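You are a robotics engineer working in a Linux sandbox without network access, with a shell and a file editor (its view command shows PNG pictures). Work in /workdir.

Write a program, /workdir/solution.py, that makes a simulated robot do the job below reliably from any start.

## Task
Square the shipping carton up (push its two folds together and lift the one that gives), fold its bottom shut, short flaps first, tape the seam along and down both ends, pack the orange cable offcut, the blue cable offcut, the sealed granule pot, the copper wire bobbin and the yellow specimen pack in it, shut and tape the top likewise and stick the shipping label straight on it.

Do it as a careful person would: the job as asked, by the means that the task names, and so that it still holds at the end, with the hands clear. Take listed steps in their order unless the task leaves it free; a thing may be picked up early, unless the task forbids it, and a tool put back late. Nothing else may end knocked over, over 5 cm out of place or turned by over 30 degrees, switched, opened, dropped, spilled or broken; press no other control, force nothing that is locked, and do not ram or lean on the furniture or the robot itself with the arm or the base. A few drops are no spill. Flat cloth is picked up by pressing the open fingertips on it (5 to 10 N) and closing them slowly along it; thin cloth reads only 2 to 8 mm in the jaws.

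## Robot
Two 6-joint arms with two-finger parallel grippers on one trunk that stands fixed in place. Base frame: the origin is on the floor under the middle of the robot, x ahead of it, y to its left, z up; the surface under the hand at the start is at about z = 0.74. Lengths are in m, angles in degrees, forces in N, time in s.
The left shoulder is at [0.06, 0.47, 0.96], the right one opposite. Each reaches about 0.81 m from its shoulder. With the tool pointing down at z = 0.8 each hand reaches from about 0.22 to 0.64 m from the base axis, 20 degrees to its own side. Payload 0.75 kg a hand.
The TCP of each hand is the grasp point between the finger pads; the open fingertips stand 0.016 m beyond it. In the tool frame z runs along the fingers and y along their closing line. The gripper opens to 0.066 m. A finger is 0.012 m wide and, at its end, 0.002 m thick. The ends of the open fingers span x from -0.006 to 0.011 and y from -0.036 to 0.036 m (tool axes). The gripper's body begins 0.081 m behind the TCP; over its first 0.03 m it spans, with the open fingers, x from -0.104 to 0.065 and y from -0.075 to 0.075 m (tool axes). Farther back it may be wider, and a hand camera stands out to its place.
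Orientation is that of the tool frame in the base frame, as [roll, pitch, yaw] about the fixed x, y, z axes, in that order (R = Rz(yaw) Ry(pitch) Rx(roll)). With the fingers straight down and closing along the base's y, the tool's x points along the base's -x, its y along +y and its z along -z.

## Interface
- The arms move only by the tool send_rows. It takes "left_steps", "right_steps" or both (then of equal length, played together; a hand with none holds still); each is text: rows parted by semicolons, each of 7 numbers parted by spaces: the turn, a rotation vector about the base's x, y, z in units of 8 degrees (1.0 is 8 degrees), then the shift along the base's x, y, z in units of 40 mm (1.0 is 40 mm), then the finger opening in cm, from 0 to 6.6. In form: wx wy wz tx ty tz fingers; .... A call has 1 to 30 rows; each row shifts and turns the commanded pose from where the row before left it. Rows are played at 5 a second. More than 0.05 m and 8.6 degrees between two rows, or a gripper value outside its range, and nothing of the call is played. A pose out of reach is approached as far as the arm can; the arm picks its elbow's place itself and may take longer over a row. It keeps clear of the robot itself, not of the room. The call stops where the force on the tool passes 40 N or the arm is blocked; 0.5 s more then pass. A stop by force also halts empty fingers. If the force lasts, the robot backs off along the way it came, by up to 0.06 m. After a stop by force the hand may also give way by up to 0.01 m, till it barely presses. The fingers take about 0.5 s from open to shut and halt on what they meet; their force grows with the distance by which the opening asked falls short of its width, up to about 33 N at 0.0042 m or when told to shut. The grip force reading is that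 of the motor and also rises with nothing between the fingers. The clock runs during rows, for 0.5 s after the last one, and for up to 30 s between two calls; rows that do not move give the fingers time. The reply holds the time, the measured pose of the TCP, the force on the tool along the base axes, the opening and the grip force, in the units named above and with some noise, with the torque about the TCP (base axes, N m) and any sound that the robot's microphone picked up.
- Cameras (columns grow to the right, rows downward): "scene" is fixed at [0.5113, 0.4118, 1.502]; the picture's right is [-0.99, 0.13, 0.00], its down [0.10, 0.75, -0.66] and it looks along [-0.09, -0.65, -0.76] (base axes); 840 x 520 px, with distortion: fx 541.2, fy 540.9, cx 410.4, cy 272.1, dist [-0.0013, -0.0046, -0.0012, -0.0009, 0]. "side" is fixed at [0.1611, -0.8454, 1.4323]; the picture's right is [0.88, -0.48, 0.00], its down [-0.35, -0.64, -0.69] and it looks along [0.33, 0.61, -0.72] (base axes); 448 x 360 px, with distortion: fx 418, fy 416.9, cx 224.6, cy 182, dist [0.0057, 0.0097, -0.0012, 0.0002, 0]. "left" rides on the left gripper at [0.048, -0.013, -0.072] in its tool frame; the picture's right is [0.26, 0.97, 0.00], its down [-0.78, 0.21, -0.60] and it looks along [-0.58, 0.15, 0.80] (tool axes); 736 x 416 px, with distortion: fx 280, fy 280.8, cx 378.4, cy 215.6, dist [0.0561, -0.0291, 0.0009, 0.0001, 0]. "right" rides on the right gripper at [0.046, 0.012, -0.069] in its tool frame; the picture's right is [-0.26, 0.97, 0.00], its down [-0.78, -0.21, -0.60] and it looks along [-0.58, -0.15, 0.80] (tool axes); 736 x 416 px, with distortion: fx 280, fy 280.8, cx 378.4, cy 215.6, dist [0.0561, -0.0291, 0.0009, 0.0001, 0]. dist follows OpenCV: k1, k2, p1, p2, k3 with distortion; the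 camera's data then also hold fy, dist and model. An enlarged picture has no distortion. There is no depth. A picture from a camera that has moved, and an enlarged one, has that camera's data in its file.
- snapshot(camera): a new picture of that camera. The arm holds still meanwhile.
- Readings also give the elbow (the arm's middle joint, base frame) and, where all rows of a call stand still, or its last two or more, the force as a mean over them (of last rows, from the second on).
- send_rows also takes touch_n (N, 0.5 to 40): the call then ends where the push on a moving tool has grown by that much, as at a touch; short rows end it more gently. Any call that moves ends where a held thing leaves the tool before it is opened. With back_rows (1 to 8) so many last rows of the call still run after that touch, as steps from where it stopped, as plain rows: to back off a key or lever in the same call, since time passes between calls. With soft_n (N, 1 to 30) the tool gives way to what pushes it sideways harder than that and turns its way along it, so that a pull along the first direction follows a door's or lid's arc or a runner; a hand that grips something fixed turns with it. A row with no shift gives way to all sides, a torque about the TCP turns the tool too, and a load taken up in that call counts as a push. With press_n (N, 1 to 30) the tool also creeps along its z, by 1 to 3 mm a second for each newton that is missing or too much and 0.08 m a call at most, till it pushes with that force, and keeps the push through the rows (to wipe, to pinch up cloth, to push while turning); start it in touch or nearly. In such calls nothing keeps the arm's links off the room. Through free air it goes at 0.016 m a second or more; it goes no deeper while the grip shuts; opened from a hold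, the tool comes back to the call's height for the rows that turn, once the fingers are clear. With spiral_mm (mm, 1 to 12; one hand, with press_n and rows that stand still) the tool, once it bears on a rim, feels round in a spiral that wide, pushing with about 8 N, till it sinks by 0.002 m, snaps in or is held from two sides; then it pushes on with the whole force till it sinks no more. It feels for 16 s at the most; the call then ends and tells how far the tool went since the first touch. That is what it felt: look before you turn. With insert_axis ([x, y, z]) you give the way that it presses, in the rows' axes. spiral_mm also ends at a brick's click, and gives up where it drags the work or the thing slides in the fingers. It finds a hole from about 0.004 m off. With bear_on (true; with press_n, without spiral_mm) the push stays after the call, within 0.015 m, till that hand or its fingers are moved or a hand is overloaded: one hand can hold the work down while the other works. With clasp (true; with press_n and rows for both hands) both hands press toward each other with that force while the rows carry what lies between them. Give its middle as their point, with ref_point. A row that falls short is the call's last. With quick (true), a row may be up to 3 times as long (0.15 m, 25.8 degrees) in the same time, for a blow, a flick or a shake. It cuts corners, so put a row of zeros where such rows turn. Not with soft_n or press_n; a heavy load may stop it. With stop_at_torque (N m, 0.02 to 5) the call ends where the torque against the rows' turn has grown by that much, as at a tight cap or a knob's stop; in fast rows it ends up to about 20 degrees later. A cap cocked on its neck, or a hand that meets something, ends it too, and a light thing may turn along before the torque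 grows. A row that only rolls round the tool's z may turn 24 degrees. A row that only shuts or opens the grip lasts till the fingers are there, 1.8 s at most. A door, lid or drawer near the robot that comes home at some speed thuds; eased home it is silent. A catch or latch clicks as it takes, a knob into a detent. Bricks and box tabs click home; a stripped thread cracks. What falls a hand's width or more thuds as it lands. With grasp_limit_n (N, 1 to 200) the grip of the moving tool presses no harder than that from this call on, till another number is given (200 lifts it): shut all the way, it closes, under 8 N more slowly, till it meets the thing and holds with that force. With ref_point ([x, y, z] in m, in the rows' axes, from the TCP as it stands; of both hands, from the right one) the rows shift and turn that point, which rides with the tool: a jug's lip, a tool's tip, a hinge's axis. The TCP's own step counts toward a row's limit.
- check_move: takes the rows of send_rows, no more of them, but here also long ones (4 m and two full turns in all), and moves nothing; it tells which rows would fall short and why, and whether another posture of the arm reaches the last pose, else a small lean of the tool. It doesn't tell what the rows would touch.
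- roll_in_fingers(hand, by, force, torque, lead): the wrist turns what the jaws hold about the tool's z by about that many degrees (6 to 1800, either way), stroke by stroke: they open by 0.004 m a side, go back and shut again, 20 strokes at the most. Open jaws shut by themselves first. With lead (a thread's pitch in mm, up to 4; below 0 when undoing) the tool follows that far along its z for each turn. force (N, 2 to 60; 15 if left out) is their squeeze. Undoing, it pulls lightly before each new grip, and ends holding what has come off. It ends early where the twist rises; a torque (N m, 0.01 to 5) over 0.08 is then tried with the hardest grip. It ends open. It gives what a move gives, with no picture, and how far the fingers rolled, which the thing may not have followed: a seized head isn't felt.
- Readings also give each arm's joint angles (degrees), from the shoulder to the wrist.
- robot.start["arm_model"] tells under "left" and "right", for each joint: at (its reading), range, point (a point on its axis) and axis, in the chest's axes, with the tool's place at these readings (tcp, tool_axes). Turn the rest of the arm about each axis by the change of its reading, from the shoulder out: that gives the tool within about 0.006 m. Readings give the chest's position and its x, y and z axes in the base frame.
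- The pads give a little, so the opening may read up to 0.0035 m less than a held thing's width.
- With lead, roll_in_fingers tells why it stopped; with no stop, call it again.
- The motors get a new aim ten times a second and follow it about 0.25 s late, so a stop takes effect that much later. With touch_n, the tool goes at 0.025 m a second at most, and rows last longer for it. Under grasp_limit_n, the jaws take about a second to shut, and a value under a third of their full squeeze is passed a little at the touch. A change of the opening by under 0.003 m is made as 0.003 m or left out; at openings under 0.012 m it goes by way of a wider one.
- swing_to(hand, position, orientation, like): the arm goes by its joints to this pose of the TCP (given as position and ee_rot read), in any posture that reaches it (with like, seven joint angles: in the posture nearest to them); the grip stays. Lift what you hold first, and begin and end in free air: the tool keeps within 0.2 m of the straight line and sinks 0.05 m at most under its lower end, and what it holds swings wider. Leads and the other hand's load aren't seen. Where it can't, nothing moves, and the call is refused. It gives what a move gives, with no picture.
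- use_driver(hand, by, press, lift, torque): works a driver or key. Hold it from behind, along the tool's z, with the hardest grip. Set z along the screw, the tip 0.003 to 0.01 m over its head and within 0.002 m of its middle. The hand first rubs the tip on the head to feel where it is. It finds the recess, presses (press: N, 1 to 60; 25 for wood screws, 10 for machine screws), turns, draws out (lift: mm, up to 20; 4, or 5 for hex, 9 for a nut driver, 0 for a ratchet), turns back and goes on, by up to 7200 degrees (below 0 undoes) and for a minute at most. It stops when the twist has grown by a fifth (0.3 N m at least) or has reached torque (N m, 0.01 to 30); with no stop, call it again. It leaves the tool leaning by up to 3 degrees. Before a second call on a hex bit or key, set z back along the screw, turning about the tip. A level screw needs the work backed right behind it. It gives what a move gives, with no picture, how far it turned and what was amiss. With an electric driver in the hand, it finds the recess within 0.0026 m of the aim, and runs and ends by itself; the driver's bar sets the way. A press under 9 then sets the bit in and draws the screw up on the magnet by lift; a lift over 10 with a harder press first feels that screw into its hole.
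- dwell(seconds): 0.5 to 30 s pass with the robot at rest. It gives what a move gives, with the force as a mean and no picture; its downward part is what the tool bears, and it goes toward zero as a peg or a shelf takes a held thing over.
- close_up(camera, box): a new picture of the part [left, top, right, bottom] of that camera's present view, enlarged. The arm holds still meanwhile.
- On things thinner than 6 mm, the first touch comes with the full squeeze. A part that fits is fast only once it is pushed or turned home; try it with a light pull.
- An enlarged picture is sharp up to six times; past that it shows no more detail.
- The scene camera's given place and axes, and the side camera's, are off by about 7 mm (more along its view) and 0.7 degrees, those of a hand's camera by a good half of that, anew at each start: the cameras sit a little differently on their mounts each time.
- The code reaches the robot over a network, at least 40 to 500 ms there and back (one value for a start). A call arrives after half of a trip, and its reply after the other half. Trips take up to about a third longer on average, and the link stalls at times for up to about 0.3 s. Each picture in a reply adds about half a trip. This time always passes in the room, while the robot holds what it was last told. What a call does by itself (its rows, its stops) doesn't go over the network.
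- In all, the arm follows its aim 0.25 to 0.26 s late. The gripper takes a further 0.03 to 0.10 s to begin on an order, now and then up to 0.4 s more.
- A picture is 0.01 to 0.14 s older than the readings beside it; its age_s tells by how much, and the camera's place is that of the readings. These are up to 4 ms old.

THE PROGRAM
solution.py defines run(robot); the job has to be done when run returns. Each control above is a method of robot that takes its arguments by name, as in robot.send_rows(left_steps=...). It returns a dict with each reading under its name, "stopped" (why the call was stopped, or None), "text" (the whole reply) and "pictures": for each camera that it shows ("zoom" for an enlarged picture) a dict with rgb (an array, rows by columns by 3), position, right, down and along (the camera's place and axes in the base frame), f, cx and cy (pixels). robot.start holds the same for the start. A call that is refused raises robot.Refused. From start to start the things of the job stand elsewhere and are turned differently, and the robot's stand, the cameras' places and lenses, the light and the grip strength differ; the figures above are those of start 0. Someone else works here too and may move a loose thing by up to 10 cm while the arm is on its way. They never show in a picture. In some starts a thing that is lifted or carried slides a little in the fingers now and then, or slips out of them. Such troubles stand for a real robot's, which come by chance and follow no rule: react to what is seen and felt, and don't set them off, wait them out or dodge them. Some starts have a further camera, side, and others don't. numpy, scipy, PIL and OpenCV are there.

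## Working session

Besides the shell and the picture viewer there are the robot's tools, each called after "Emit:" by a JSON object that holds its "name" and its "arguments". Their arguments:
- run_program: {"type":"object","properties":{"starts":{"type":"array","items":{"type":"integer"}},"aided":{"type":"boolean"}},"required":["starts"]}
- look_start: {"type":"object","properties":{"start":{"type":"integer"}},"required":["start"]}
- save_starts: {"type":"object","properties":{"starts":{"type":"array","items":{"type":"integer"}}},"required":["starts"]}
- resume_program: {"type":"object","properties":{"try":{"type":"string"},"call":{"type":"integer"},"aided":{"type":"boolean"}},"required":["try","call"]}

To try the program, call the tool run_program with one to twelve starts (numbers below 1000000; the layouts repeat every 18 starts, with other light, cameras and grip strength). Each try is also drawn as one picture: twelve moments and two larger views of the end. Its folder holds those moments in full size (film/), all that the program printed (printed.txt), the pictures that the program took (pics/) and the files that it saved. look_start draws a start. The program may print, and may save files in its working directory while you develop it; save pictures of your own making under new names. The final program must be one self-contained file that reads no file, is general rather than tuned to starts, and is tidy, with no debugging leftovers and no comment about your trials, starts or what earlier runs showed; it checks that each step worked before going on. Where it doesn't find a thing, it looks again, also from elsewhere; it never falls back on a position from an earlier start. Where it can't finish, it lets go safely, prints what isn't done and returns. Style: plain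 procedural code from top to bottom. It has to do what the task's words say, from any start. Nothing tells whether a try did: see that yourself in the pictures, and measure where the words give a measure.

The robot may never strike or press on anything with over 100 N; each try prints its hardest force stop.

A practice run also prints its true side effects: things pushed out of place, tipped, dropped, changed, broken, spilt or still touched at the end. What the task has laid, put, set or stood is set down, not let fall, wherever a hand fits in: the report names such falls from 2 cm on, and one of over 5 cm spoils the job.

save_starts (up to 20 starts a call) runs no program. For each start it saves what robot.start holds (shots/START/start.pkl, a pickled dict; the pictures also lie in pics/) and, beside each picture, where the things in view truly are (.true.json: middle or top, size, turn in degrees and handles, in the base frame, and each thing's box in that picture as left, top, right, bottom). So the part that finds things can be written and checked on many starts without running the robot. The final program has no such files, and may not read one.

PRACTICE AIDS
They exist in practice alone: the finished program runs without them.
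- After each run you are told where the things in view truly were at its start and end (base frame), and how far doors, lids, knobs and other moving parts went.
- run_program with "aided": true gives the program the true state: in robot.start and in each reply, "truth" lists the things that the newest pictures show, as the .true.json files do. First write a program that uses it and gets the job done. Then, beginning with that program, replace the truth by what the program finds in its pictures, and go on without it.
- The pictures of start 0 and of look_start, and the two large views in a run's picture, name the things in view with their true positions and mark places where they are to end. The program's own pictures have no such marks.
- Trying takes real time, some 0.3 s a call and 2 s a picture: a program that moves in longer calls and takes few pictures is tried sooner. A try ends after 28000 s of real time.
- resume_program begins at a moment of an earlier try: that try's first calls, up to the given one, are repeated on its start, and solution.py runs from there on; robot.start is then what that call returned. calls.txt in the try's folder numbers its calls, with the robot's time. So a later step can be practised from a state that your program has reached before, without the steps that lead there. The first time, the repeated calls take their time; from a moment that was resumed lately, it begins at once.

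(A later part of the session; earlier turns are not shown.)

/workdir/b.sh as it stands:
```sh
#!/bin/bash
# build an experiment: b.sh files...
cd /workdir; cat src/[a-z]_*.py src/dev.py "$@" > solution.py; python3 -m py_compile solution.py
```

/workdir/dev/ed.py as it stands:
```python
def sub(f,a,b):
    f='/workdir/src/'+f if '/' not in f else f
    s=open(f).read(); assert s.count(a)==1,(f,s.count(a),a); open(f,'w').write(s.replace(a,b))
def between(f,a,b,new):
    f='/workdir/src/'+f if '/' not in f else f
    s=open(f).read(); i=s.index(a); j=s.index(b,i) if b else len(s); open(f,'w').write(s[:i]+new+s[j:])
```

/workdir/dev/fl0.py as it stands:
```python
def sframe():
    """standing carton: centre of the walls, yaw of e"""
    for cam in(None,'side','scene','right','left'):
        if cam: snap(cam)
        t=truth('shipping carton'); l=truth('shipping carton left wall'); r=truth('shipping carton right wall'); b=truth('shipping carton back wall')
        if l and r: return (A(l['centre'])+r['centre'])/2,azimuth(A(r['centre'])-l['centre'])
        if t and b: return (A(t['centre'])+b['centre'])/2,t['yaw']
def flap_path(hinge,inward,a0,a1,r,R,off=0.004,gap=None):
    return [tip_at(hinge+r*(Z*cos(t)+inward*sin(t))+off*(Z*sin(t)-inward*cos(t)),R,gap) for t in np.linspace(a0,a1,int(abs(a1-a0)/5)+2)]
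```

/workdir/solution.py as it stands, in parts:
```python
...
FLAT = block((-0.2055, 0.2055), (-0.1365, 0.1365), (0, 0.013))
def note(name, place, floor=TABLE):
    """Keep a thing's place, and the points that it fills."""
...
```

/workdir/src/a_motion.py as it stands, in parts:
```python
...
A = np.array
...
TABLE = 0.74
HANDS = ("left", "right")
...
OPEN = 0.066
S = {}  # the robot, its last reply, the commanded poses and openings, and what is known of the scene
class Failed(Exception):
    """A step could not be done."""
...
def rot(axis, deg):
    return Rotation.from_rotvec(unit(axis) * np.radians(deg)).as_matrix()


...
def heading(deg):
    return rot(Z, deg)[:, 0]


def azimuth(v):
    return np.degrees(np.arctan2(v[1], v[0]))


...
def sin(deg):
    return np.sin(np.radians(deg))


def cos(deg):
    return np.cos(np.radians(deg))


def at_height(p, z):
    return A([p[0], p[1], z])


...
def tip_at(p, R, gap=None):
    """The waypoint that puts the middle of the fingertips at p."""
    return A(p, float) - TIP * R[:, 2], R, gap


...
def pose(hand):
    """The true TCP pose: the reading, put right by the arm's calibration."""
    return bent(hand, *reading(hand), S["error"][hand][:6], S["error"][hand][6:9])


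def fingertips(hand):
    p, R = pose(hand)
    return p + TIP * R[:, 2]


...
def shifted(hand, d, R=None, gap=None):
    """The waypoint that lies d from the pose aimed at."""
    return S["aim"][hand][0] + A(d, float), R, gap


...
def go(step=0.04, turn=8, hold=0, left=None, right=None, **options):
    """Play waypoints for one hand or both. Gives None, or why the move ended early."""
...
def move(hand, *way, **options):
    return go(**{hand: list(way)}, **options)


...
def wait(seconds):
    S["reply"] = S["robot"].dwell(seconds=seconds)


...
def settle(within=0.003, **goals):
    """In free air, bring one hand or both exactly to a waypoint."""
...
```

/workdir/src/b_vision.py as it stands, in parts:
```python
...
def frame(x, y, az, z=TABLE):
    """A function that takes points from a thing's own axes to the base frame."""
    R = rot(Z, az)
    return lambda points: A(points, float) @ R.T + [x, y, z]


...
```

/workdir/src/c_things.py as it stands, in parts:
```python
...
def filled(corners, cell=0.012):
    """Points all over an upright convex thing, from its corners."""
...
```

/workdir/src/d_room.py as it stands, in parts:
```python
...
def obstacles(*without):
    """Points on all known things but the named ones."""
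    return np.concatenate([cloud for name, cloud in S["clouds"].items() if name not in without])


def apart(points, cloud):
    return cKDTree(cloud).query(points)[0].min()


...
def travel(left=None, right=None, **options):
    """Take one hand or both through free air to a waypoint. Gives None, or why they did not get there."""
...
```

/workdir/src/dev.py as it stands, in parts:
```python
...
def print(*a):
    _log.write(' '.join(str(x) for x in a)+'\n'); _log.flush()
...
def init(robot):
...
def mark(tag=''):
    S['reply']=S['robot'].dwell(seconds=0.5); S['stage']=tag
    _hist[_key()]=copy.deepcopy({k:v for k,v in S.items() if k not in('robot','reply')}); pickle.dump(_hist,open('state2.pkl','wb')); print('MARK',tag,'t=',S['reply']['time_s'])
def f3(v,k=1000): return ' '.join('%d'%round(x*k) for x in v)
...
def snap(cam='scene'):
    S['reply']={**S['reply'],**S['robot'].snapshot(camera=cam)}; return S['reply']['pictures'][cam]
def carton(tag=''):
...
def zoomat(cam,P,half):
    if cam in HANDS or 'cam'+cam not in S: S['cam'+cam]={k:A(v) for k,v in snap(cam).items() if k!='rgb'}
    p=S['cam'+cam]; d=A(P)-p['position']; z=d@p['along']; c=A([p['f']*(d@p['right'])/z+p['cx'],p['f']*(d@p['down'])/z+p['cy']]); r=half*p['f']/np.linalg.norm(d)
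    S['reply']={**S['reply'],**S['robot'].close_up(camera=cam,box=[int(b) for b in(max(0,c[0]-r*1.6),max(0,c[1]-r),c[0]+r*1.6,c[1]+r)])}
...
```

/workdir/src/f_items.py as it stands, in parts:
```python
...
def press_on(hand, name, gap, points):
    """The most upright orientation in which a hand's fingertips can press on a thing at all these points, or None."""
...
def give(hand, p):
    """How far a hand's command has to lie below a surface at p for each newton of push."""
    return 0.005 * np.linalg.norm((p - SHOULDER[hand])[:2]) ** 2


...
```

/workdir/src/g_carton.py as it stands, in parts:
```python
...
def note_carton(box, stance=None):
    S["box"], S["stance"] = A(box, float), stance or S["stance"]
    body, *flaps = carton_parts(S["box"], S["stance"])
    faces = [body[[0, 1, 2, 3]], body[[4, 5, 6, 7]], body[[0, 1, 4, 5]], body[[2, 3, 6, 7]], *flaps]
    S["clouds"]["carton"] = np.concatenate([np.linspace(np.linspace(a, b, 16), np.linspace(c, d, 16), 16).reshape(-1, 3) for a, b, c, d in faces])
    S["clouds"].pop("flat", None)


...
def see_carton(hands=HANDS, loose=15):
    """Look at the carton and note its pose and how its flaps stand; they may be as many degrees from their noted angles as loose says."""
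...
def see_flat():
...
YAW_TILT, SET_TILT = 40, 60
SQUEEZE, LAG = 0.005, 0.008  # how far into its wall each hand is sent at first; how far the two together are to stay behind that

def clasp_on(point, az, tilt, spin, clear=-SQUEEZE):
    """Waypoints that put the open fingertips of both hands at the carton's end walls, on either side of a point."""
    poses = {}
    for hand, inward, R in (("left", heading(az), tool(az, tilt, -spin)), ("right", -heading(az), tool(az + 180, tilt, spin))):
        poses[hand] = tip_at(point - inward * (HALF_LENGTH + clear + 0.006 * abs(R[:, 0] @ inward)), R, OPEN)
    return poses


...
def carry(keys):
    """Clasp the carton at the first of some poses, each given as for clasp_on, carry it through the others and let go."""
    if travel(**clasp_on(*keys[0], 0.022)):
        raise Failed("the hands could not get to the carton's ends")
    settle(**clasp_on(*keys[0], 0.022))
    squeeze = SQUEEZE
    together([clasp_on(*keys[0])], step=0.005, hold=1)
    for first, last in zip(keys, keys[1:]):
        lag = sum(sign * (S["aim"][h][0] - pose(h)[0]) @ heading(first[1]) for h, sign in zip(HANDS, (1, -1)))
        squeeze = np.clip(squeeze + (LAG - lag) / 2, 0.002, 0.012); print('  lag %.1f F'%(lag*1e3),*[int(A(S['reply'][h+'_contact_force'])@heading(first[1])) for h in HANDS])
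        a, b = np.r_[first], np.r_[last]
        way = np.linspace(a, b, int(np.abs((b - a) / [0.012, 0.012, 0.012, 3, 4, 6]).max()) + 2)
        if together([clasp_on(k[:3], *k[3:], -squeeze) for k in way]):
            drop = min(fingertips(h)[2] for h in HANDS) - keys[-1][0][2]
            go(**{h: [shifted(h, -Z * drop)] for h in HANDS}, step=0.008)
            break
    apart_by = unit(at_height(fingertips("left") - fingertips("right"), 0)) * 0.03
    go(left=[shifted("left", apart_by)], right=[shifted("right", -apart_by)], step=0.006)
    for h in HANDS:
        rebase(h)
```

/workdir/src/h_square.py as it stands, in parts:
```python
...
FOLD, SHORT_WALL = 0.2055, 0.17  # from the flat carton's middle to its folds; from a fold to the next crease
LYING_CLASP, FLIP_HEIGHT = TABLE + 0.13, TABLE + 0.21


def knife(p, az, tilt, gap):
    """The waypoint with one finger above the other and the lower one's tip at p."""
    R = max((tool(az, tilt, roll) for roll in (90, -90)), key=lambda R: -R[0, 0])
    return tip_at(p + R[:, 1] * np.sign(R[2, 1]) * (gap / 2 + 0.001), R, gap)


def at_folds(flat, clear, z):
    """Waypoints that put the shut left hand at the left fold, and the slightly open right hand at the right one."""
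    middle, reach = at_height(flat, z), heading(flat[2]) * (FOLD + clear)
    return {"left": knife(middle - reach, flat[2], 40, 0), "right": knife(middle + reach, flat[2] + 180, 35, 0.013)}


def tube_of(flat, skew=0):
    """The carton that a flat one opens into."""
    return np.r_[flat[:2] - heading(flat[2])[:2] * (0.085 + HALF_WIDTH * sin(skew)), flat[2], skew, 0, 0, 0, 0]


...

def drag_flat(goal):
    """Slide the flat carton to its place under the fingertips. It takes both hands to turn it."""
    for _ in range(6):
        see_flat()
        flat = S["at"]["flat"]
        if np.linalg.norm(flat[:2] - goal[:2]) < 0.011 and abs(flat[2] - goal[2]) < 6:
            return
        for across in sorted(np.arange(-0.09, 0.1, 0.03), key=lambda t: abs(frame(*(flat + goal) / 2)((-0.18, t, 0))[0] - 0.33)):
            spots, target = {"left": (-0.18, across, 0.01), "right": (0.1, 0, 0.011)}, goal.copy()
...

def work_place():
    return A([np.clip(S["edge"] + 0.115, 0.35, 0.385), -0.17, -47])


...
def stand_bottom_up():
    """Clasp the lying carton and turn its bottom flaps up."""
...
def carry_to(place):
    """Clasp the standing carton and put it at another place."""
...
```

```bash
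cd /workdir; for d in $(ls -d runs/05[2-4]*); do echo == $d; cat $d/log.txt | cut -c1-190; ls $d/pics | grep zoom | tr '\n' ' '; done
```

```text
== runs/052_start18
resumed 051_start18 0.0004 opened
  seg l(351 -106 870) e(5 3 0) F(-7 20 8) r(332 -349 868) e(2 -4 -2) F(4 -14 -5)
   T  W=90
  lag 7.1 F -19 13
  seg l(351 -105 892) e(5 4 -12) F(7 -1 -8) r(333 -348 901) e(2 -3 -3) F(5 -9 -8)
   T  W=87
  seg l(353 -106 940) e(7 3 -10) F(7 2 -7) r(334 -349 947) e(4 -4 -3) F(6 -11 -7)
   T  W=87
  lag 7.1 F -2 10
  seg l(358 -106 940) e(12 4 -9) F(3 10 -4) r(334 -349 948) e(3 -5 -2) F(2 -15 -4)
   T  C(248 -222 854) yaw-95 W=88
  seg l(361 -106 939) e(14 4 -10) F(8 8 -6) r(332 -349 947) e(2 -5 -3) F(1 -16 -4)
   T  C(211 -220 944) yaw-96 W=92
  lag 9.4 F -7 15
  seg l(380 -82 942) e(6 3 -7) F(8 -3 -6) r(368 -326 947) e(3 -5 -3) F(-5 -4 3)
   T  C(239 -200 944) yaw-92 W=89
  seg l(417 -49 942) e(5 2 -7) F(3 0 -5) r(415 -294 945) e(4 -5 -5) F(-6 -5 2)
   T  C(281 -173 944) yaw-89 W=89
  lag 7.6 F 0 5
  seg l(419 -47 942) e(7 3 -8) F(-1 6 -5) r(415 -296 941) e(3 -6 -9) F(1 -7 -6)
   T  C(281 -173 942) yaw-90 W=90
  seg l(417 -49 946) e(5 0 -4) F(1 4 -4) r(413 -296 942) e(2 -4 -8) F(0 -4 -4)
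   T  C(280 -174 876) yaw-89 W=89 lb=5 rb=4
  lag 4.4 F -3 4
  seg l(418 -46 916) e(6 5 -1) F(2 9 5) r(414 -297 915) e(2 -7 -3) F(0 -12 10)
   T  C(281 -172 876) yaw-88 W=88 lb=2
  seg l(427 -48 915) e(15 3 40) F(-2 19 25) r(413 -301 867) e(1 -11 -7) F(1 -14 4)
   T  C(292 -176 876) yaw-88 W=88 lb=2
   T released C(287 -174 876) yaw-88 W=88 lb=2
  BOX bottom up 380 -176 -88 -3 0 0 0 1 agree 0.74
   T  C(287 -174 876) yaw-88 W=88 lb=2
== runs/053_start31
resumed 051_start31 0.0002 cleared
  FLAT 262 -315 -84.6 true 261 -318 -84.0
  down l(279 -143 756) e(4 -9 20) F(-2 6 15) q(67 52 83 107 14 -123) r(272 -415 754) e(0 0 4) F(-14 -2 31) q(13 10 148 3 25 1)
  end l(357 -188 756) e(6 -8 23) F(-6 7 16) q(62 66 53 57 20 -71) r(325 -453 754) e(4 7 5) F(-9 10 18) q(2 14 139 3 28 -11)
089_zoom.json 089_zoom.png 092_zoom.json 092_zoom.png == runs/054_start25
resumed 051_start25 0.0004 dragged
  push l(380 -95 739) e(5 4 3) F(-10 22 11) r(365 -507 743) e(2 -10 1) F(6 -17 -4)
  (0, 1) r(365 -507 747) e(0 -7 -1) F(-2 -6 -6)
   T  W=2
  (1, 10) r(366 -497 799) e(1 -8 0) F(6 -12 -4)
   T  W=21
  (10, 24) r(369 -449 867) e(2 -7 4) F(5 -11 4)
   T  W=50
  (24, 39) r(374 -367 905) e(4 -2 7) F(-1 -4 4)
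   T  C(382 -215 743) yaw-93 W=82
  (0, 8) r(374 -320 901) e(3 -1 1) F(-3 -1 3)
   T  W=23
148_zoom.json 148_zoom.png 152_zoom.json 152_zoom.png 156_zoom.json 156_zoom.png 160_zoom.json 160_zoom.png 165_zoom.json 165_zoom.png 
```

```bash
cd /workdir; grep -l "clasp=" dev/*.py; grep -h "clasp=" dev/*.py | cut -c1-260; python3 - <<'E'
import cv2,numpy as np
a=[cv2.resize(cv2.imread('runs/054_start25/pics/%d_zoom.png'%k),(480,300)) for k in (148,152,156,160,165)]+[cv2.resize(cv2.imread('runs/053_start31/pics/092_zoom.png'),(480,300))]
cv2.imwrite('/tmp/m.png',np.vstack([np.hstack(a[:3]),np.hstack(a[3:])]))
E
```

```text
(no output)
```

View /tmp/m.png

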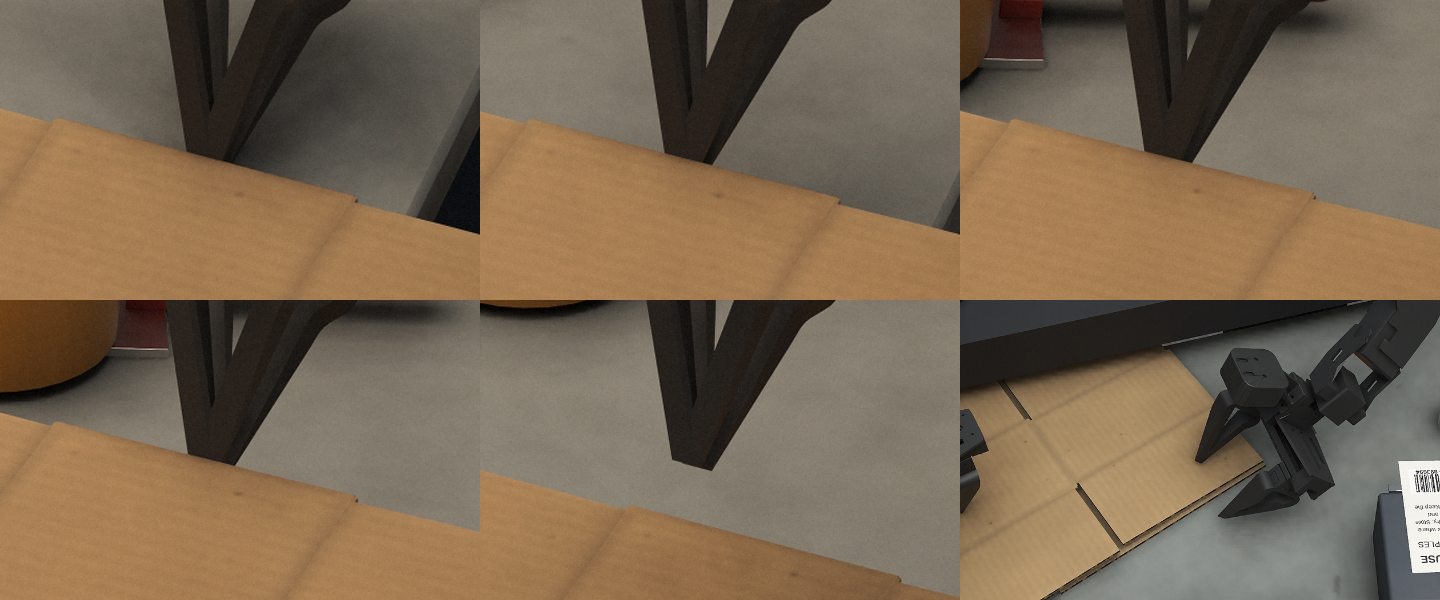

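```bash
cd /workdir; python3 - <<'E'
exec(open('/workdir/dev/ed.py').read())
between('h_square.py','def drag_flat','def work_place','''def drag_plan(flat, goal):
    """Where on the flat carton to press, in which orientation, and to which pose to draw it next.

    Drawn at a point beside the line of its middle it turns; a turn may so need a longer way than the goal asks for."""
    cloud = obstacles("flat", "platform")
    for share, turn, extra, ahead in product((1, 0.7, 0.4), (1, 0.5, 0), (0, 0.03, -0.03, 0.06, -0.06, 0.1), (0.03, 0, 0.07, -0.03)):
        step = (goal - flat) * [share, share, turn] + Y * extra
        way = np.linalg.norm(step[:2]) + 1e-6
        spot = A([ahead, -GYRATION ** 2 * np.radians(step[2]) / way, 0.011]) @ rot(Z, azimuth(step) - flat[2] - step[2] / 2).T
        if (np.abs(spot[:2]) < (0.15, 0.09)).all() and apart(frame(*flat + step)(filled(FLAT, 0.02)), cloud) > 0.01:
            R = press_on("right", "flat", OPEN, [frame(*at)(spot) for at in (flat, flat + step)])
            if R is not None:
                return spot, R, flat + step
    raise Failed("there is no room to draw the flat carton")


def drag_flat(goal):
    """Slide the flat carton to its place under the fingertips."""
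    for tries in range(8):
        see_flat()
        flat = S["at"]["flat"]
        if np.linalg.norm((flat - goal) * [1, 1, 0.0025]) < 0.012 + 0.002 * tries:
            return
        spot, R, target = drag_plan(flat, goal)
        way = [tip_at(frame(*at)(spot) - Z * 7 * give("right", frame(*at)(spot)), rot(Z, at[2] - (flat[2] + target[2]) / 2) @ R, OPEN) for at in (flat, target)]
        travel(right=(at_height(way[0][0], TABLE + 0.055), *way[0][1:]))
        move("right", *way, step=0.008, turn=2); print('  spot',f3(spot),'to',f3(target[:2]),'%d'%target[2])
        move("right", shifted("right", at_height(S["aim"]["right"][0] - pose("right")[0], 0)), step=0.004)
        move("right", shifted("right", Z * 0.06), step=0.02)
        note("flat", target)
    raise Failed("the flat carton could not be drawn to where both hands reach it")


def open_flat():
    """Push the folds together and lift the right one, over and past the upright, since the creases spring back."""
    flat = S["at"]["flat"]
    e = heading(flat[2])
    travel(**at_folds(flat, 0.015, TABLE + 0.025))
    settle(**at_folds(flat, 0.015, TABLE + 0.025))
    together([at_folds(flat, 0.015, TABLE - 0.002)], step=0.006)
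    go(left=[shifted("left", e * 0.017 - Z * 0.002)], right=[shifted("right", -e * 0.019)], step=0.004)
    show('push')
    start, hinge = pose("right")[0], at_height(flat, TABLE + 0.007) + e * (FOLD - SHORT_WALL - 0.004)

    def swing(w):
        return e * cos(w) + Z * sin(w)

    def on_top(first, last):
        """The upper fingertip presses on the top wall, so that the carton cannot slide away."""
        return [knife(hinge + SHORT_WALL * swing(w) - 0.024 * e - 0.006 * Z, flat[2] + 180, np.interp(w, (80, 130), (35, 12)), FORK, -1)
                for w in np.linspace(first, last, int(abs(last - first) / 2) + 1)]

    move("right", *[(start + SHORT_WALL * (swing(w) - swing(2)) - 0.006 * swing(w),) for w in range(4, 75, 2)]); show(74,'right')
    move("right", *on_top(74, 80), step=0.004); show(80,'right')
    move("left", shifted("left", -e * 0.06 + Z * 0.03), shifted("left", -e * 0.14 + Z * 0.1), step=0.025)
    move("right", *on_top(80, 136)); show(136,'right')
    wait(25)
    move("right", *on_top(136, 90)); show(90,'right')
    move("right", shifted("right", Z * 0.04 + e * 0.03), step=0.006)
    note_carton(tube_of(flat), "lying")
    see_carton(loose=2)


''')
sub('h_square.py','''def knife(p, az, tilt, gap):
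    """The waypoint with one finger above the other and the lower one's tip at p."""''','''def knife(p, az, tilt, gap, finger=1):
    """The waypoint with one finger above the other and the lower one's tip at p, or with finger -1 the upper one's."""''')
sub('h_square.py','np.sign(R[2, 1]) * (gap / 2','np.sign(R[2, 1]) * finger * (gap / 2')
sub('h_square.py','flat[2] + 180, 35, 0.013)','flat[2] + 180, 35, FORK)')
sub('h_square.py','LYING_CLASP, FLIP','GYRATION = 0.125  # of the flat carton, on the table\nFORK = 0.032  # the opening with which the right hand takes the fold between its fingertips\nLYING_CLASP, FLIP')
sub('g_carton.py','SQUEEZE, LAG = 0.005, 0.008','SQUEEZE, LAG = 0.006, 0.012')
between('g_carton.py','    for first, last in zip(keys, keys[1:]):','    apart_by =','''    legs = [np.linspace(a, b, int(np.abs((b - a) / [0.012, 0.012, 0.012, 3, 4, 6]).max()) + 2) for a, b in zip(*[[np.r_[key] for key in keys[k:]] for k in (0, 1)])]
    for way in [part for leg in legs for part in np.array_split(leg[1:], len(leg) // 9 + 1)]:
        lag = sum(sign * (S["aim"][h][0] - pose(h)[0]) @ heading(way[0][3]) for h, sign in zip(HANDS, (1, -1)))
        squeeze = np.clip(squeeze + (LAG - lag) / 2.5, 0.003, 0.012); print('  lag %.1f sq %.1f F'%(lag*1e3,squeeze*1e3),*[int(A(S['reply'][h+'_contact_force'])@heading(way[0][3])) for h in HANDS])
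        if together([clasp_on(k[:3], *k[3:], -squeeze) for k in way]):
            drop = min(fingertips(h)[2] for h in HANDS) - keys[-1][0][2]
            go(**{h: [shifted(h, -Z * drop)] for h in HANDS}, step=0.008)
            break
''')
E
cat > dev/d1.py <<'E'
def run(robot):
    init(robot); st=S['stage']; global together,go,show
    if st=='opened':
        t0=together
        def together(poses,**k):
            why=t0(poses,**k); snap('scene'); carton(); return why
        stand_bottom_up(); carry_to(work_place())
    if st=='cleared':
        drag_flat(S['goal']); mark('dragged'); st='dragged'
    if st=='dragged':
        s0=show
        def show(t,*a): s0(t,*a); snap('side' if 'side' in robot.start['pictures'] and 0 else 'scene'); carton(); zoomat('scene',fingertips('right'),0.06)
        open_flat()
E
./b.sh dev/d1.py
```

```text
(no output)
```

Emit:
{"name": "resume_program", "arguments": {"try": "051_start31", "call": 64, "aided": true}}

```text
start 31: the program crashed; ended at 211 s after 41 calls; force stops 4, the hardest at 50 N; side effects: none; picture: runs/055_start31/film.png
truly, at the start (base frame, m): shipping carton middle [0.252, -0.233, 0.742], turned -84.0 degrees; orange cable offcut middle [0.283, -0.049, 0.754], turned 163.0 degrees; shipping carton inside top [0.208, -0.237, 0.828], turned -84.0 degrees; blue cable offcut middle [0.274, 0.023, 0.752], turned -3.0 degrees; sealed granule pot middle [0.345, 0.084, 0.76], turned -93.0 degrees; copper wire bobbin middle [0.372, 0.156, 0.758], turned 124.0 degrees; yellow specimen pack middle [0.521, 0.168, 0.754], turned 126.0 degrees; shipping label middle [0.481, 0.005, 0.815], turned -105.0 degrees; label feeder middle [0.506, -0.001, 0.777], turned -105.0 degrees;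 shipping carton back top flap middle [0.362, -0.393, 0.752], turned to 0.0 degrees (shut 90.0, open 0.0); shipping carton back wall middle [0.269, -0.402, 0.752], turned to 178.0 degrees (shut 90.0, open 0.0); shipping carton right top flap middle [0.362, -0.428, 0.745], turned to -0.0 degrees (shut 90.0, open 0.0); shipping carton right wall middle [0.272, -0.437, 0.745], turned to 2.0 degrees (shut 90.0, open 0.0); shipping carton front top flap middle [0.346, -0.224, 0.742], turned to 0.0 degrees (shut 90.0, open 0.0); shipping carton left top flap middle [0.338, -0.189, 0.749], turned to 0.0 degrees (shut 90.0, open 0.0); leaflet middle [0.601, -0.331, 0.873], turned -88.0 degrees
truly, at the end (base frame, m): shipping carton middle [0.329, -0.181, 0.742], turned -89.0 degrees; orange cable offcut middle [0.376, 0.231, 0.754], turned 163.0 degrees; shipping carton inside top [0.285, -0.182, 0.828], turned -89.0 degrees; blue cable offcut middle [0.374, 0.308, 0.752], turned -2.0 degrees; sealed granule pot middle [0.345, 0.084, 0.76], turned -93.0 degrees; copper wire bobbin middle [0.372, 0.156, 0.758], turned 124.0 degrees; yellow specimen pack middle [0.521, 0.168, 0.754], turned 126.0 degrees; shipping label middle [0.484, 0.012, 0.815], turned -108.0 degrees; shipping carton right bottom flap middle [0.243, -0.388, 0.745], turned to 0.1 degrees (shut 90.0, open 0.0); shipping carton back bottom flap middle [0.239, -0.353, 0.751], turned to 0.1 degrees (shut 90.0, open 0.0); shipping carton right wall middle [0.333, -0.386, 0.745], turned to 2.0 degrees (shut 90.0, open 0.0); shipping carton back wall middle [0.332, -0.351, 0.752], turned to 178.0 degrees (shut 90.0, open 0.0); shipping carton right top flap middle [0.423, -0.385, 0.745], turned to 0.1 degrees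 (shut 90.0, open 0.0); shipping carton back top flap middle [0.426, -0.349, 0.751], turned to 0.1 degrees (shut 90.0, open 0.0); label feeder middle [0.509, 0.004, 0.777], turned -108.0 degrees; red tape gun middle [0.407, -0.661, 0.769], turned -19.0 degrees
truly, parts that move: shipping carton back top flap turns from 90 (shut) to 0 (open) degrees: 0 at the start, 0 to 0.1 on the way, 0.1 at the end; shipping carton back wall turns from 90 (shut) to 0 (open) degrees: 178 at the start, 178 to 178 on the way, 178 at the end; shipping carton right top flap turns from 90 (shut) to 0 (open) degrees: -0 at the start, -0 to 0.1 on the way, 0.1 at the end; shipping carton right wall turns from 90 (shut) to 0 (open) degrees: 2 at the start, 2 to 2 on the way, 2 at the end; shipping carton front top flap turns from 90 (shut) to 0 (open) degrees: 0 at the start, 0 to 0.1 on the way, 0.1 at the end; shipping carton left top flap turns from 90 (shut) to 0 (open) degrees: 0 at the start, -0.8 to 1.3 on the way, -0.8 at the end; shipping carton right bottom flap turns from 90 (shut) to 0 (open) degrees: -0 at the start, -0 to 0.1 on the way, 0.1 at the end; shipping carton back bottom flap turns from 90 (shut) to 0 (open) degrees: 0 at the start, 0 to 0.1 on the way, 0.1 at the end
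Traceback (most recent call last):
  File "solution.py", line 1499, in run
    open_flat()
    ~~~~~~~~~^^
  File "solution.py", line 1238, in open_flat
    see_carton(loose=2)
    ~~~~~~~~~~^^^^^^^^^
  File "solution.py", line 1468, in g
    S['tag']=name if name!='survey' else 'survey'; t=time.process_time(); r=f(*a,**k)
                                                                            ~^^^^^^^^
  File "solution.py", line 1079, in see_carton
    raise Failed("the carton was not found")
<run_path>.Failed: the carton was not found
```

```bash
cd /workdir; cat runs/055*/log.txt | cut -c1-190
```

```text
resumed 051_start31 0.0002 cleared
  FLAT 262 -315 -84.6 true 261 -318 -84.0
  spot 4 36 11 to 320 -360 -90
  FLAT 322 -360 -89.7 true 321 -363 -90.0
MARK dragged t= 138.6
  push l(322 -157 742) e(0 0 5) F(-6 17 10) r(325 -551 752) e(1 -3 4) F(5 -9 4)
   T  C(321 -277 742) yaw-90 W=2
  STOP stopped in row 6 (right hand): F passed its limit at 40 N (the readings are from after the
  74 r(331 -447 911) e(0 0 0) F(-3 1 3)
   T  C(322 -259 803) yaw-89 W=2
  STOP stopped in row 8 (right hand): F passed its limit at 40 N (the readings are from after the
  80 r(332 -445 906) e(0 0 0) F(-3 -1 4)
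   T  C(323 -258 802) yaw-89 W=2
  STOP stopped in row 16 (right hand): F passed its limit at 43 N (the readings are from after th
  136 r(331 -341 912) e(0 0 0) F(0 -4 4)
   T  C(321 -153 805) yaw-89 W=2
  STOP stopped in row 3 (right hand): F passed its limit at 50 N (the readings are from after the
  90 r(334 -333 915) e(0 0 0) F(-2 4 0)
   T  C(325 -145 806) yaw-90 W=2
```

```bash
cd /workdir; python3 - <<'E'
exec(open('/workdir/dev/ed.py').read())
sub('h_square.py','flat[2] + 180, 35, FORK)','flat[2] + 180, 35, 0.013)')
sub('h_square.py','FORK = 0.032  # the opening with which the right hand takes the fold between its fingertips\n','')
sub('h_square.py','(35, 12)), FORK, -1)','(35, 12)), 0.032, -1)')
sub('h_square.py','''    move("right", *on_top(74, 80), step=0.004); show(80,'right')
''','''    move("right", knife(hinge + (SHORT_WALL - 0.014) * swing(76), flat[2] + 180, 45, 0.045), step=0.004, hold=2); show('fork','right')
    move("right", *on_top(78, 80), step=0.004); show(80,'right')
''')
E
./b.sh dev/d1.py
```

```text
(no output)
```

Emit:
{"name": "resume_program", "arguments": {"try": "051_start25", "call": 114, "aided": true}}

```text
start 25: the program crashed; ended at 281 s after 35 calls; force stops 0; side effects: none; picture: runs/056_start25/film.png
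truly, at the start (base frame, m): shipping carton middle [0.439, -0.29, 0.742], turned -89.0 degrees; orange cable offcut middle [0.369, 0.113, 0.754], turned -89.0 degrees; shipping carton inside top [0.395, -0.291, 0.828], turned -89.0 degrees; blue cable offcut middle [0.449, -0.012, 0.752], turned -10.0 degrees; sealed granule pot middle [0.495, 0.064, 0.76], turned 109.0 degrees; copper wire bobbin middle [0.409, -0.092, 0.758], turned 73.0 degrees; yellow specimen pack middle [0.644, 0.076, 0.754], turned 4.0 degrees; shipping label middle [0.599, -0.072, 0.815], turned -92.0 degrees; spindle tube middle [0.55, 0.7, 0.788], turned -90.0 degrees; drum stave middle [0.511, 0.783, 0.792], turned 180.0 degrees; shipping carton left bottom flap middle [0.349, -0.256, 0.749], turned to 0.0 degrees (shut 90.0, open 0.0); drum stave middle [0.553, 0.783, 0.792], turned 180.0 degrees; shipping carton front bottom flap middle [0.345, -0.291, 0.742], turned to 0.0 degrees (shut 90.0, open 0.0); shipping carton left wall middle [0.439, -0.255, 0.749], turned to 2.0 degrees (shut 90.0, open 0.0); drum stave middle [0.595, 0.783, 0.792], turned 180.0 degrees; shipping carton left top flap middle [0.529, -0.254, 0.749], turned to 0.0 degrees (shut 90.0, open 0.0)
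truly, at the end (base frame, m): shipping carton middle [0.383, -0.157, 0.742], turned -92.0 degrees; orange cable offcut middle [0.41, 0.289, 0.754], turned 1.0 degrees; shipping carton inside top [0.338, -0.155, 0.828], turned -92.0 degrees; blue cable offcut middle [0.425, 0.161, 0.752], turned 50.0 degrees; sealed granule pot middle [0.374, 0.208, 0.76], turned 106.0 degrees; copper wire bobbin middle [0.553, 0.284, 0.758], turned 73.0 degrees; yellow specimen pack middle [0.644, 0.076, 0.754], turned 4.0 degrees; shipping label middle [0.599, -0.072, 0.815], turned -92.0 degrees; shipping carton left wall middle [0.384, -0.111, 0.786], turned to 28.9 degrees (shut 90.0, open 0.0); shipping carton left bottom flap middle [0.295, -0.107, 0.786], turned to 0.0 degrees (shut 90.0, open 0.0); shipping carton left top flap middle [0.474, -0.114, 0.786], turned to 0.0 degrees (shut 90.0, open 0.0); shipping carton front bottom flap middle [0.289, -0.153, 0.742], turned to 0.1 degrees (shut 90.0, open 0.0); shipping carton front top flap middle [0.476, -0.161, 0.742], turned to 0.4 degrees (shut 90.0, open 0.0); shipping carton back wall middle [0.377, -0.306, 0.828], turned to 151.1 degrees (shut 90.0, open 0.0); label feeder middle [0.625, -0.074, 0.777], turned -92.0 degrees; shipping carton back bottom flap middle [0.283, -0.302, 0.828], turned to 0.0 degrees (shut 90.0, open 0.0)
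truly, parts that move: shipping carton left bottom flap turns from 90 (shut) to 0 (open) degrees: 0 at the start, 0 to 0 on the way, 0 at the end; shipping carton front bottom flap turns from 90 (shut) to 0 (open) degrees: 0 at the start, 0 to 0.1 on the way, 0.1 at the end; shipping carton left wall turns from 90 (shut) to 0 (open) degrees: 2 at the start, 2 to 89.5 on the way, 28.9 at the end; shipping carton left top flap turns from 90 (shut) to 0 (open) degrees: 0 at the start, 0 to 0 on the way, 0 at the end; shipping carton back bottom flap turns from 90 (shut) to 0 (open) degrees: 0 at the start, 0 to 0 on the way, 0 at the end; shipping carton back wall turns from 90 (shut) to 0 (open) degrees: 178 at the start, 90.5 to 178 on the way, 151.1 at the end; shipping carton back top flap turns from 90 (shut) to 0 (open) degrees: 0 at the start, 0 to 0 on the way, 0 at the end; shipping carton front top flap turns from 90 (shut) to 0 (open) degrees: 0 at the start, 0 to 0.4 on the way, 0.4 at the end
Traceback (most recent call last):
  File "solution.py", line 1499, in run
    open_flat()
    ~~~~~~~~~^^
  File "solution.py", line 1238, in open_flat
    see_carton(loose=2)
    ~~~~~~~~~~^^^^^^^^^
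  File "solution.py", line 1468, in g
    S['tag']=name if name!='survey' else 'survey'; t=time.process_time(); r=f(*a,**k)
                                                                            ~^^^^^^^^
  File "solution.py", line 1079, in see_carton
    raise Failed("the carton was not found")
<run_path>.Failed: the carton was not found
```

Emit:
{"name": "resume_program", "arguments": {"try": "051_start18", "call": 110, "aided": true}}

```text
start 18: the program crashed; ended at 368 s after 75 calls; force stops 1, the hardest at 44 N; side effects: none; picture: runs/057_start18/film.png
truly, at the start (base frame, m): shipping carton middle [0.481, -0.288, 0.742], turned -113.0 degrees; orange cable offcut middle [0.377, -0.091, 0.754], turned 2.0 degrees; shipping carton inside top [0.44, -0.271, 0.828], turned -113.0 degrees; blue cable offcut middle [0.392, -0.041, 0.752], turned 3.0 degrees; sealed granule pot middle [0.384, 0.129, 0.76], turned 117.0 degrees; copper wire bobbin middle [0.349, 0.033, 0.758], turned -153.0 degrees; yellow specimen pack middle [0.56, 0.094, 0.754], turned -129.0 degrees; shipping label middle [0.56, -0.05, 0.815], turned -90.0 degrees; shipping carton front bottom flap middle [0.395, -0.252, 0.742], turned to 0.0 degrees (shut 90.0, open 0.0); shipping carton left bottom flap middle [0.412, -0.221, 0.749], turned to 0.0 degrees (shut 90.0, open 0.0); shipping carton back bottom flap middle [0.329, -0.409, 0.752], turned to 0.0 degrees (shut 90.0, open 0.0); shipping carton left wall middle [0.495, -0.256, 0.749], turned to 2.0 degrees (shut 90.0, open 0.0); shipping carton back wall middle [0.415, -0.445, 0.752], turned to 178.0 degrees (shut 90.0, open 0.0); shipping carton right bottom flap middle [0.319, -0.442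, 0.745], turned to -0.0 degrees (shut 90.0, open 0.0); shipping carton right wall middle [0.402, -0.477, 0.745], turned to 2.0 degrees (shut 90.0, open 0.0); shipping carton front top flap middle [0.568, -0.325, 0.742], turned to 0.0 degrees (shut 90.0, open 0.0)
truly, at the end (base frame, m): shipping carton middle [0.32, -0.266, 0.876], turned 8.0 degrees; orange cable offcut middle [0.483, 0.207, 0.754], turned 31.0 degrees; shipping carton inside top [0.309, -0.18, 0.921], turned 8.0 degrees; blue cable offcut middle [0.405, 0.228, 0.752], turned -147.0 degrees; sealed granule pot middle [0.384, 0.129, 0.76], turned 117.0 degrees; copper wire bobbin middle [0.367, 0.281, 0.758], turned -154.0 degrees; yellow specimen pack middle [0.56, 0.094, 0.754], turned -129.0 degrees; shipping label middle [0.56, -0.05, 0.815], turned -90.0 degrees; shipping carton front bottom flap middle [0.32, -0.266, 0.97], turned to 0.0 degrees (shut 90.0, open 0.0); shipping carton left bottom flap middle [0.223, -0.198, 0.966], turned to 1.3 degrees (shut 90.0, open 0.0); shipping carton back bottom flap middle [0.365, -0.099, 0.97], turned to 0.0 degrees (shut 90.0, open 0.0); shipping carton left wall middle [0.222, -0.198, 0.876], turned to 66.9 degrees (shut 90.0, open 0.0); shipping carton right bottom flap middle [0.463, -0.167, 0.966], turned to 1.1 degrees (shut 90.0, open 0.0); shipping carton back wall middle [0.365, -0.099, 0.876], turned to 113.1 degrees (shut 90.0, open 0.0); shipping carton front top flap middle [0.32, -0.267, 0.783], turned to -0.4 degrees (shut 90.0, open 0.0); shipping carton left top flap middle [0.222, -0.198, 0.787], turned to 0.0 degrees (shut 90.0, open 0.0)
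truly, parts that move: shipping carton front bottom flap turns from 90 (shut) to 0 (open) degrees: 0 at the start, 0 to 0 on the way, 0 at the end; shipping carton left bottom flap turns from 90 (shut) to 0 (open) degrees: 0 at the start, 0 to 6.2 on the way, 1.3 at the end; shipping carton back bottom flap turns from 90 (shut) to 0 (open) degrees: 0 at the start, 0 to 0 on the way, 0 at the end; shipping carton left wall turns from 90 (shut) to 0 (open) degrees: 2 at the start, 2 to 93.5 on the way, 66.9 at the end; shipping carton back wall turns from 90 (shut) to 0 (open) degrees: 178 at the start, 86.5 to 178 on the way, 113.1 at the end; shipping carton right bottom flap turns from 90 (shut) to 0 (open) degrees: -0 at the start, -0 to 5.5 on the way, 1.1 at the end; shipping carton right wall turns from 90 (shut) to 0 (open) degrees: 2 at the start, 2 to 93.5 on the way, 66.9 at the end; shipping carton front top flap turns from 90 (shut) to 0 (open) degrees: 0 at the start, -0.4 to 0.1 on the way, -0.4 at the end
Traceback (most recent call last):
  File "solution.py", line 1493, in run
    stand_bottom_up(); carry_to(work_place())
                       ~~~~~~~~^^^^^^^^^^^^^^
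  File "solution.py", line 1280, in carry_to
    see_carton(loose=8)
    ~~~~~~~~~~^^^^^^^^^
  File "solution.py", line 1468, in g
    S['tag']=name if name!='survey' else 'survey'; t=time.process_time(); r=f(*a,**k)
                                                                            ~^^^^^^^^
  File "solution.py", line 1079, in see_carton
    raise Failed("the carton was not found")
<run_path>.Failed: the carton was not found
```

```bash
cd /workdir; cat runs/056*/log.txt | cut -c1-190; cat runs/057*/log.txt | tr '\n' '|' | sed 's/  */ /g'
```

```text
resumed 051_start25 0.0004 dragged
  push l(380 -96 739) e(5 4 2) F(-9 22 11) r(365 -507 743) e(2 -10 1) F(6 -16 -2)
   T  C(380 -214 742) yaw-93 W=2
  74 r(373 -386 901) e(4 -3 6) F(3 -7 9)
   T  C(381 -215 743) yaw-93 W=75
  fork r(370 -357 915) e(2 -3 0) F(1 -2 4)
   T  C(380 -216 753) yaw-93 W=84
  80 r(372 -353 902) e(4 0 4) F(-4 -3 2)
   T  C(380 -216 743) yaw-93 W=90
  136 r(372 -206 853) e(0 -2 -3) F(-7 -6 1)
   T  C(383 -157 742) yaw-92 W=29
  90 r(370 -325 901) e(2 -1 -2) F(9 2 -2)
   T  C(383 -157 742) yaw-92 W=29
resumed 051_start18 0.0004 opened| T C(335 -230 742) yaw-94 W=90| lag 8.7 sq 7.3 F -19 14| T C(338 -228 816) yaw-95 W=87| lag 10.5 sq 7.9 F -3 12| T C(251 -222 850) yaw-96 W=88| lag 12.8 sq 7.6 F -10 18| T C(212 -220 942) yaw-96 W=91| lag 12.8 sq 7.3 F -7 15| T C(284 -171 942) yaw-91 W=90| lag 12.4 sq 7.1 F -1 9| T C(283 -173 940) yaw-91 W=90| lag 12.6 sq 6.9 F -8 7| T C(284 -174 876) yaw-89 W=89 lb=6 rb=6| lag 6.4 sq 9.1 F -4 5| STOP stopped in row 7 (right hand): F passed its limit at 44 N (the readings are from after the| T C(289 -172 876) yaw-88 W=88 lb=2| BOX bottom up 381 -175 -88 -3 0 0 0 1 agree 0.74| T C(289 -171 876) yaw-88 W=88 lb=2| T C(288 -177 876) yaw-87 W=88 lb=2| lag 2.7 sq 9.7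 F -11 2| T C(274 -180 876) yaw-74 W=76| lag 2.5 sq 12.0 F 0 1| T C(288 -209 876) yaw-49 W=71| lag 1.3 sq 12.0 F 11 -1| T C(307 -231 876) yaw-28 W=70| lag 1.6 sq 12.0 F -10 -5| T C(306 -231 876) yaw-27 W=69| BOX bottom up 376 -172 -28 -17 10 1 -1 1 agree 0.77| T C(306 -231 876) yaw-27 W=69| T C(320 -243 876) yaw-18 W=73| lag 3.4 sq 9.5 F -7 13| T C(329 -248 876) yaw-11 W=73| lag 1.1 sq 12.0 F 0 1| T C(322 -243 876) yaw-14 W=68| lag 1.0 sq 12.0 F 11 7| T C(322 -243 876) yaw-14 W=68| STOP right: row 8 (row 8: joint 5 at its end; short by 0.029 m and 0.0 degrees)| BOX bottom up 376 -173 -15 -21 9 3 -1 0 agree 0.80| T C(322 -243 876) yaw-14 W=68| STOP right: row 1 (row 1: joint 5 at its end; short by 0.008 m and 1.0 degrees)| STOP right: row 3 (row 3: joint 5 at its end; short by 0.008 m and 1.0 degrees)| T C(322 -243 876) yaw-9 W=72| lag 0.9 sq 10.4 F -5 3| STOP right: row 1 (row 1: joint 5 at its end; short by 0.021 m and 1.0 degrees)| T C(339 -268 876) yaw6 W=67| STOP right: row 2 (row 2: joint 5 at its end; short by 0.007 m and 0.0 degrees)| STOP right: row 1 (row 1: joint 5 at its end; short by 0.006 m and 1.0 degrees)|
```

```bash
cd /workdir; python3 - <<'E'
import cv2,numpy as np,glob
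fs=sorted(glob.glob('runs/057_start18/pics/*scene.png')); print([f[-13:-10] for f in fs])
a=[cv2.resize(cv2.imread(fs[k])[40:330,300:700],None,fx=1.2,fy=1.2,interpolation=cv2.INTER_CUBIC) for k in (5,6,7,8,9,10)]
cv2.imwrite('/tmp/m.png',np.vstack([np.hstack(a[:3]),np.hstack(a[3:])]))
E
grep -n "clasp\|0\.00[0-9]\*" dev/e1[3-9].py dev/e2[0-9].py dev/e3*.py dev/fl0.py | grep -i "def \|squeez" | cut -c1-330 | head
```

```text
['144', '146', '148', '150', '152', '154', '156', '158', '169', '171', '173', '175', '177', '188', '190', '192', '194', '203', '205']
```

View /tmp/m.png

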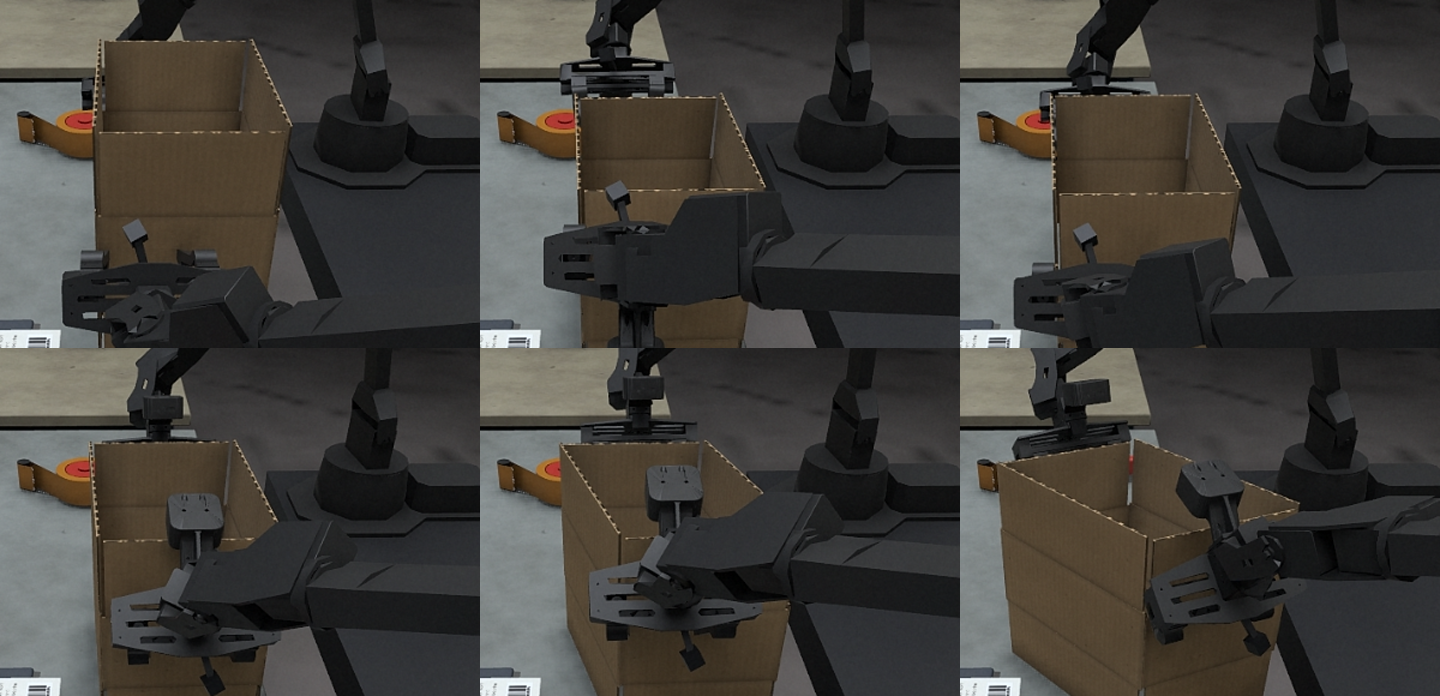

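```bash
cd /workdir; ls -t dev/*.py | head -30 | tr '\n' ' '; echo; cat dev/fl0.py dev/e31.py dev/e33.py | cut -c1-260
```

```text
dev/d1.py dev/ed.py dev/vt.py dev/gun2.py dev/t_box.py dev/s1.py dev/tr.py dev/t_plan.py dev/x_hand.py dev/t_lay.py dev/t_tag.py dev/t_find.py dev/t_bob.py dev/e34.py dev/design.py dev/cal3.py dev/cal2.py dev/cal1.py dev/e33.py dev/e32.py dev/e31.py dev/a_motion_v1.py dev/e30.py dev/e29.py dev/e28.py dev/e27.py dev/e26.py dev/e25.py dev/e24.py dev/gun1.py 
def sframe():
    """standing carton: centre of the walls, yaw of e"""
    for cam in(None,'side','scene','right','left'):
        if cam: snap(cam)
        t=truth('shipping carton'); l=truth('shipping carton left wall'); r=truth('shipping carton right wall'); b=truth('shipping carton back wall')
        if l and r: return (A(l['centre'])+r['centre'])/2,azimuth(A(r['centre'])-l['centre'])
        if t and b: return (A(t['centre'])+b['centre'])/2,t['yaw']
def flap_path(hinge,inward,a0,a1,r,R,off=0.004,gap=None):
    return [tip_at(hinge+r*(Z*cos(t)+inward*sin(t))+off*(Z*sin(t)-inward*cos(t)),R,gap) for t in np.linspace(a0,a1,int(abs(a1-a0)/5)+2)]
def run(robot):
    init(robot); rng=np.random.default_rng(1)
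    for l,r in(((A([0.3,0.15,1.05]),tool(-50,20)),(A([0.42,-0.45,1.05]),tool(0,10))),((A([0.33,-0.05,1.05]),tool(-55,48)),(A([0.55,-0.5,1.05]),tool(20,50,90))),((A([0.35,0.3,0.95]),tool(-20,0)),(A([0.3,-0.25,1.05]),tool(40,40)))):
        fly(left=(*l,0.066),right=(*r,0.066)); E={h:[] for h in HANDS}
        for k in range(10):
            go(**{h:[(p+rng.uniform(-0.025,0.025,3)*(1 if k<6 else 0.3),Rotation.from_rotvec(rng.normal(0,0.07 if k<6 else 0.0,3)).as_matrix()@R)] for h,(p,R) in(('left',l),('right',r))},step=0.008 if k%2 else 0.03,turn=2 if k%2 else 7)
            for h in HANDS: E[h].append([*((pose(h)[0]-S['aim'][h][0])*1000),*turn_between(S['aim'][h][1],pose(h)[1])])
        for h in HANDS: print(h[0],np.round(np.mean(E[h],0),1),np.round(np.std(E[h],0),1))
    fly(left=(A([0.35,0.3,0.79]),tool(-20,0),0)); show('a','left'); why=move('left',shifted('left',-Z*0.06),step=0.004,touch_n=5); print(why); show('touch','left')
    for dz in(-0.005,-0.005,-0.005,-0.005,0.01,0.01,0.01): move('left',shifted('left',Z*dz),step=0.004); show(dz,'left')
CAMP={'left':(A([0.048,-0.013,-0.072]),A([-0.58,0.15,0.80])),'right':(A([0.046,0.012,-0.069]),A([-0.58,-0.15,0.80]))}
def run(robot):
    init(robot); rng=np.random.default_rng(1); snap('scene'); c,a,e,u=cframe(); m=c+e*0.085
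    pickle.dump(robot.start['truth'],open('truth.pkl','wb')); rec=[]
    rest={'left':(A([0.3,0.35,1.05]),tool(0)),'right':(A([0.3,-0.6,1.05]),tool(0))}
    fly(**rest)
    for h in('right','left'):
        n=0
        for it in range(20000):
            R=tool(rng.uniform(-180,180),rng.uniform(0,70),rng.choice([0,180,90,-90])); o,al=CAMP[h]
            if (R@al)[2]>-0.6: continue
            p=m+rng.uniform(-.05,.05,3)*[1,1,0]-R@(al*rng.uniform(0.25,0.36)+o)
            if p[2]<0.9 or p[0]>0.5 or p[0]<0.22 or not reaches(h,p,R,0.02): continue
            if h=='right' and p[1]>-0.05: continue
            way=arc_to(h,p,R)
            if min(w[0][2]-0.1*w[1][2,2]-0.12*np.hypot(*w[1][2,:2]) for w in way)<0.87 or max(w[0][0]-0.1*w[1][0,2] for w in way)>0.52: continue
            if fly(**{h:(p,R)}): continue
            snap(h); rec.append((h,{k:v for k,v in S['reply'].items() if k not in('pictures',)},{k:v for k,v in S['reply']['pictures'][h].items() if k!='rgb'},S['slack'][h])); n+=1
            if n>=14: break
        fly(**{h:rest[h]})
    pickle.dump(rec,open('rec.pkl','wb')); print(rec[0][2])
```

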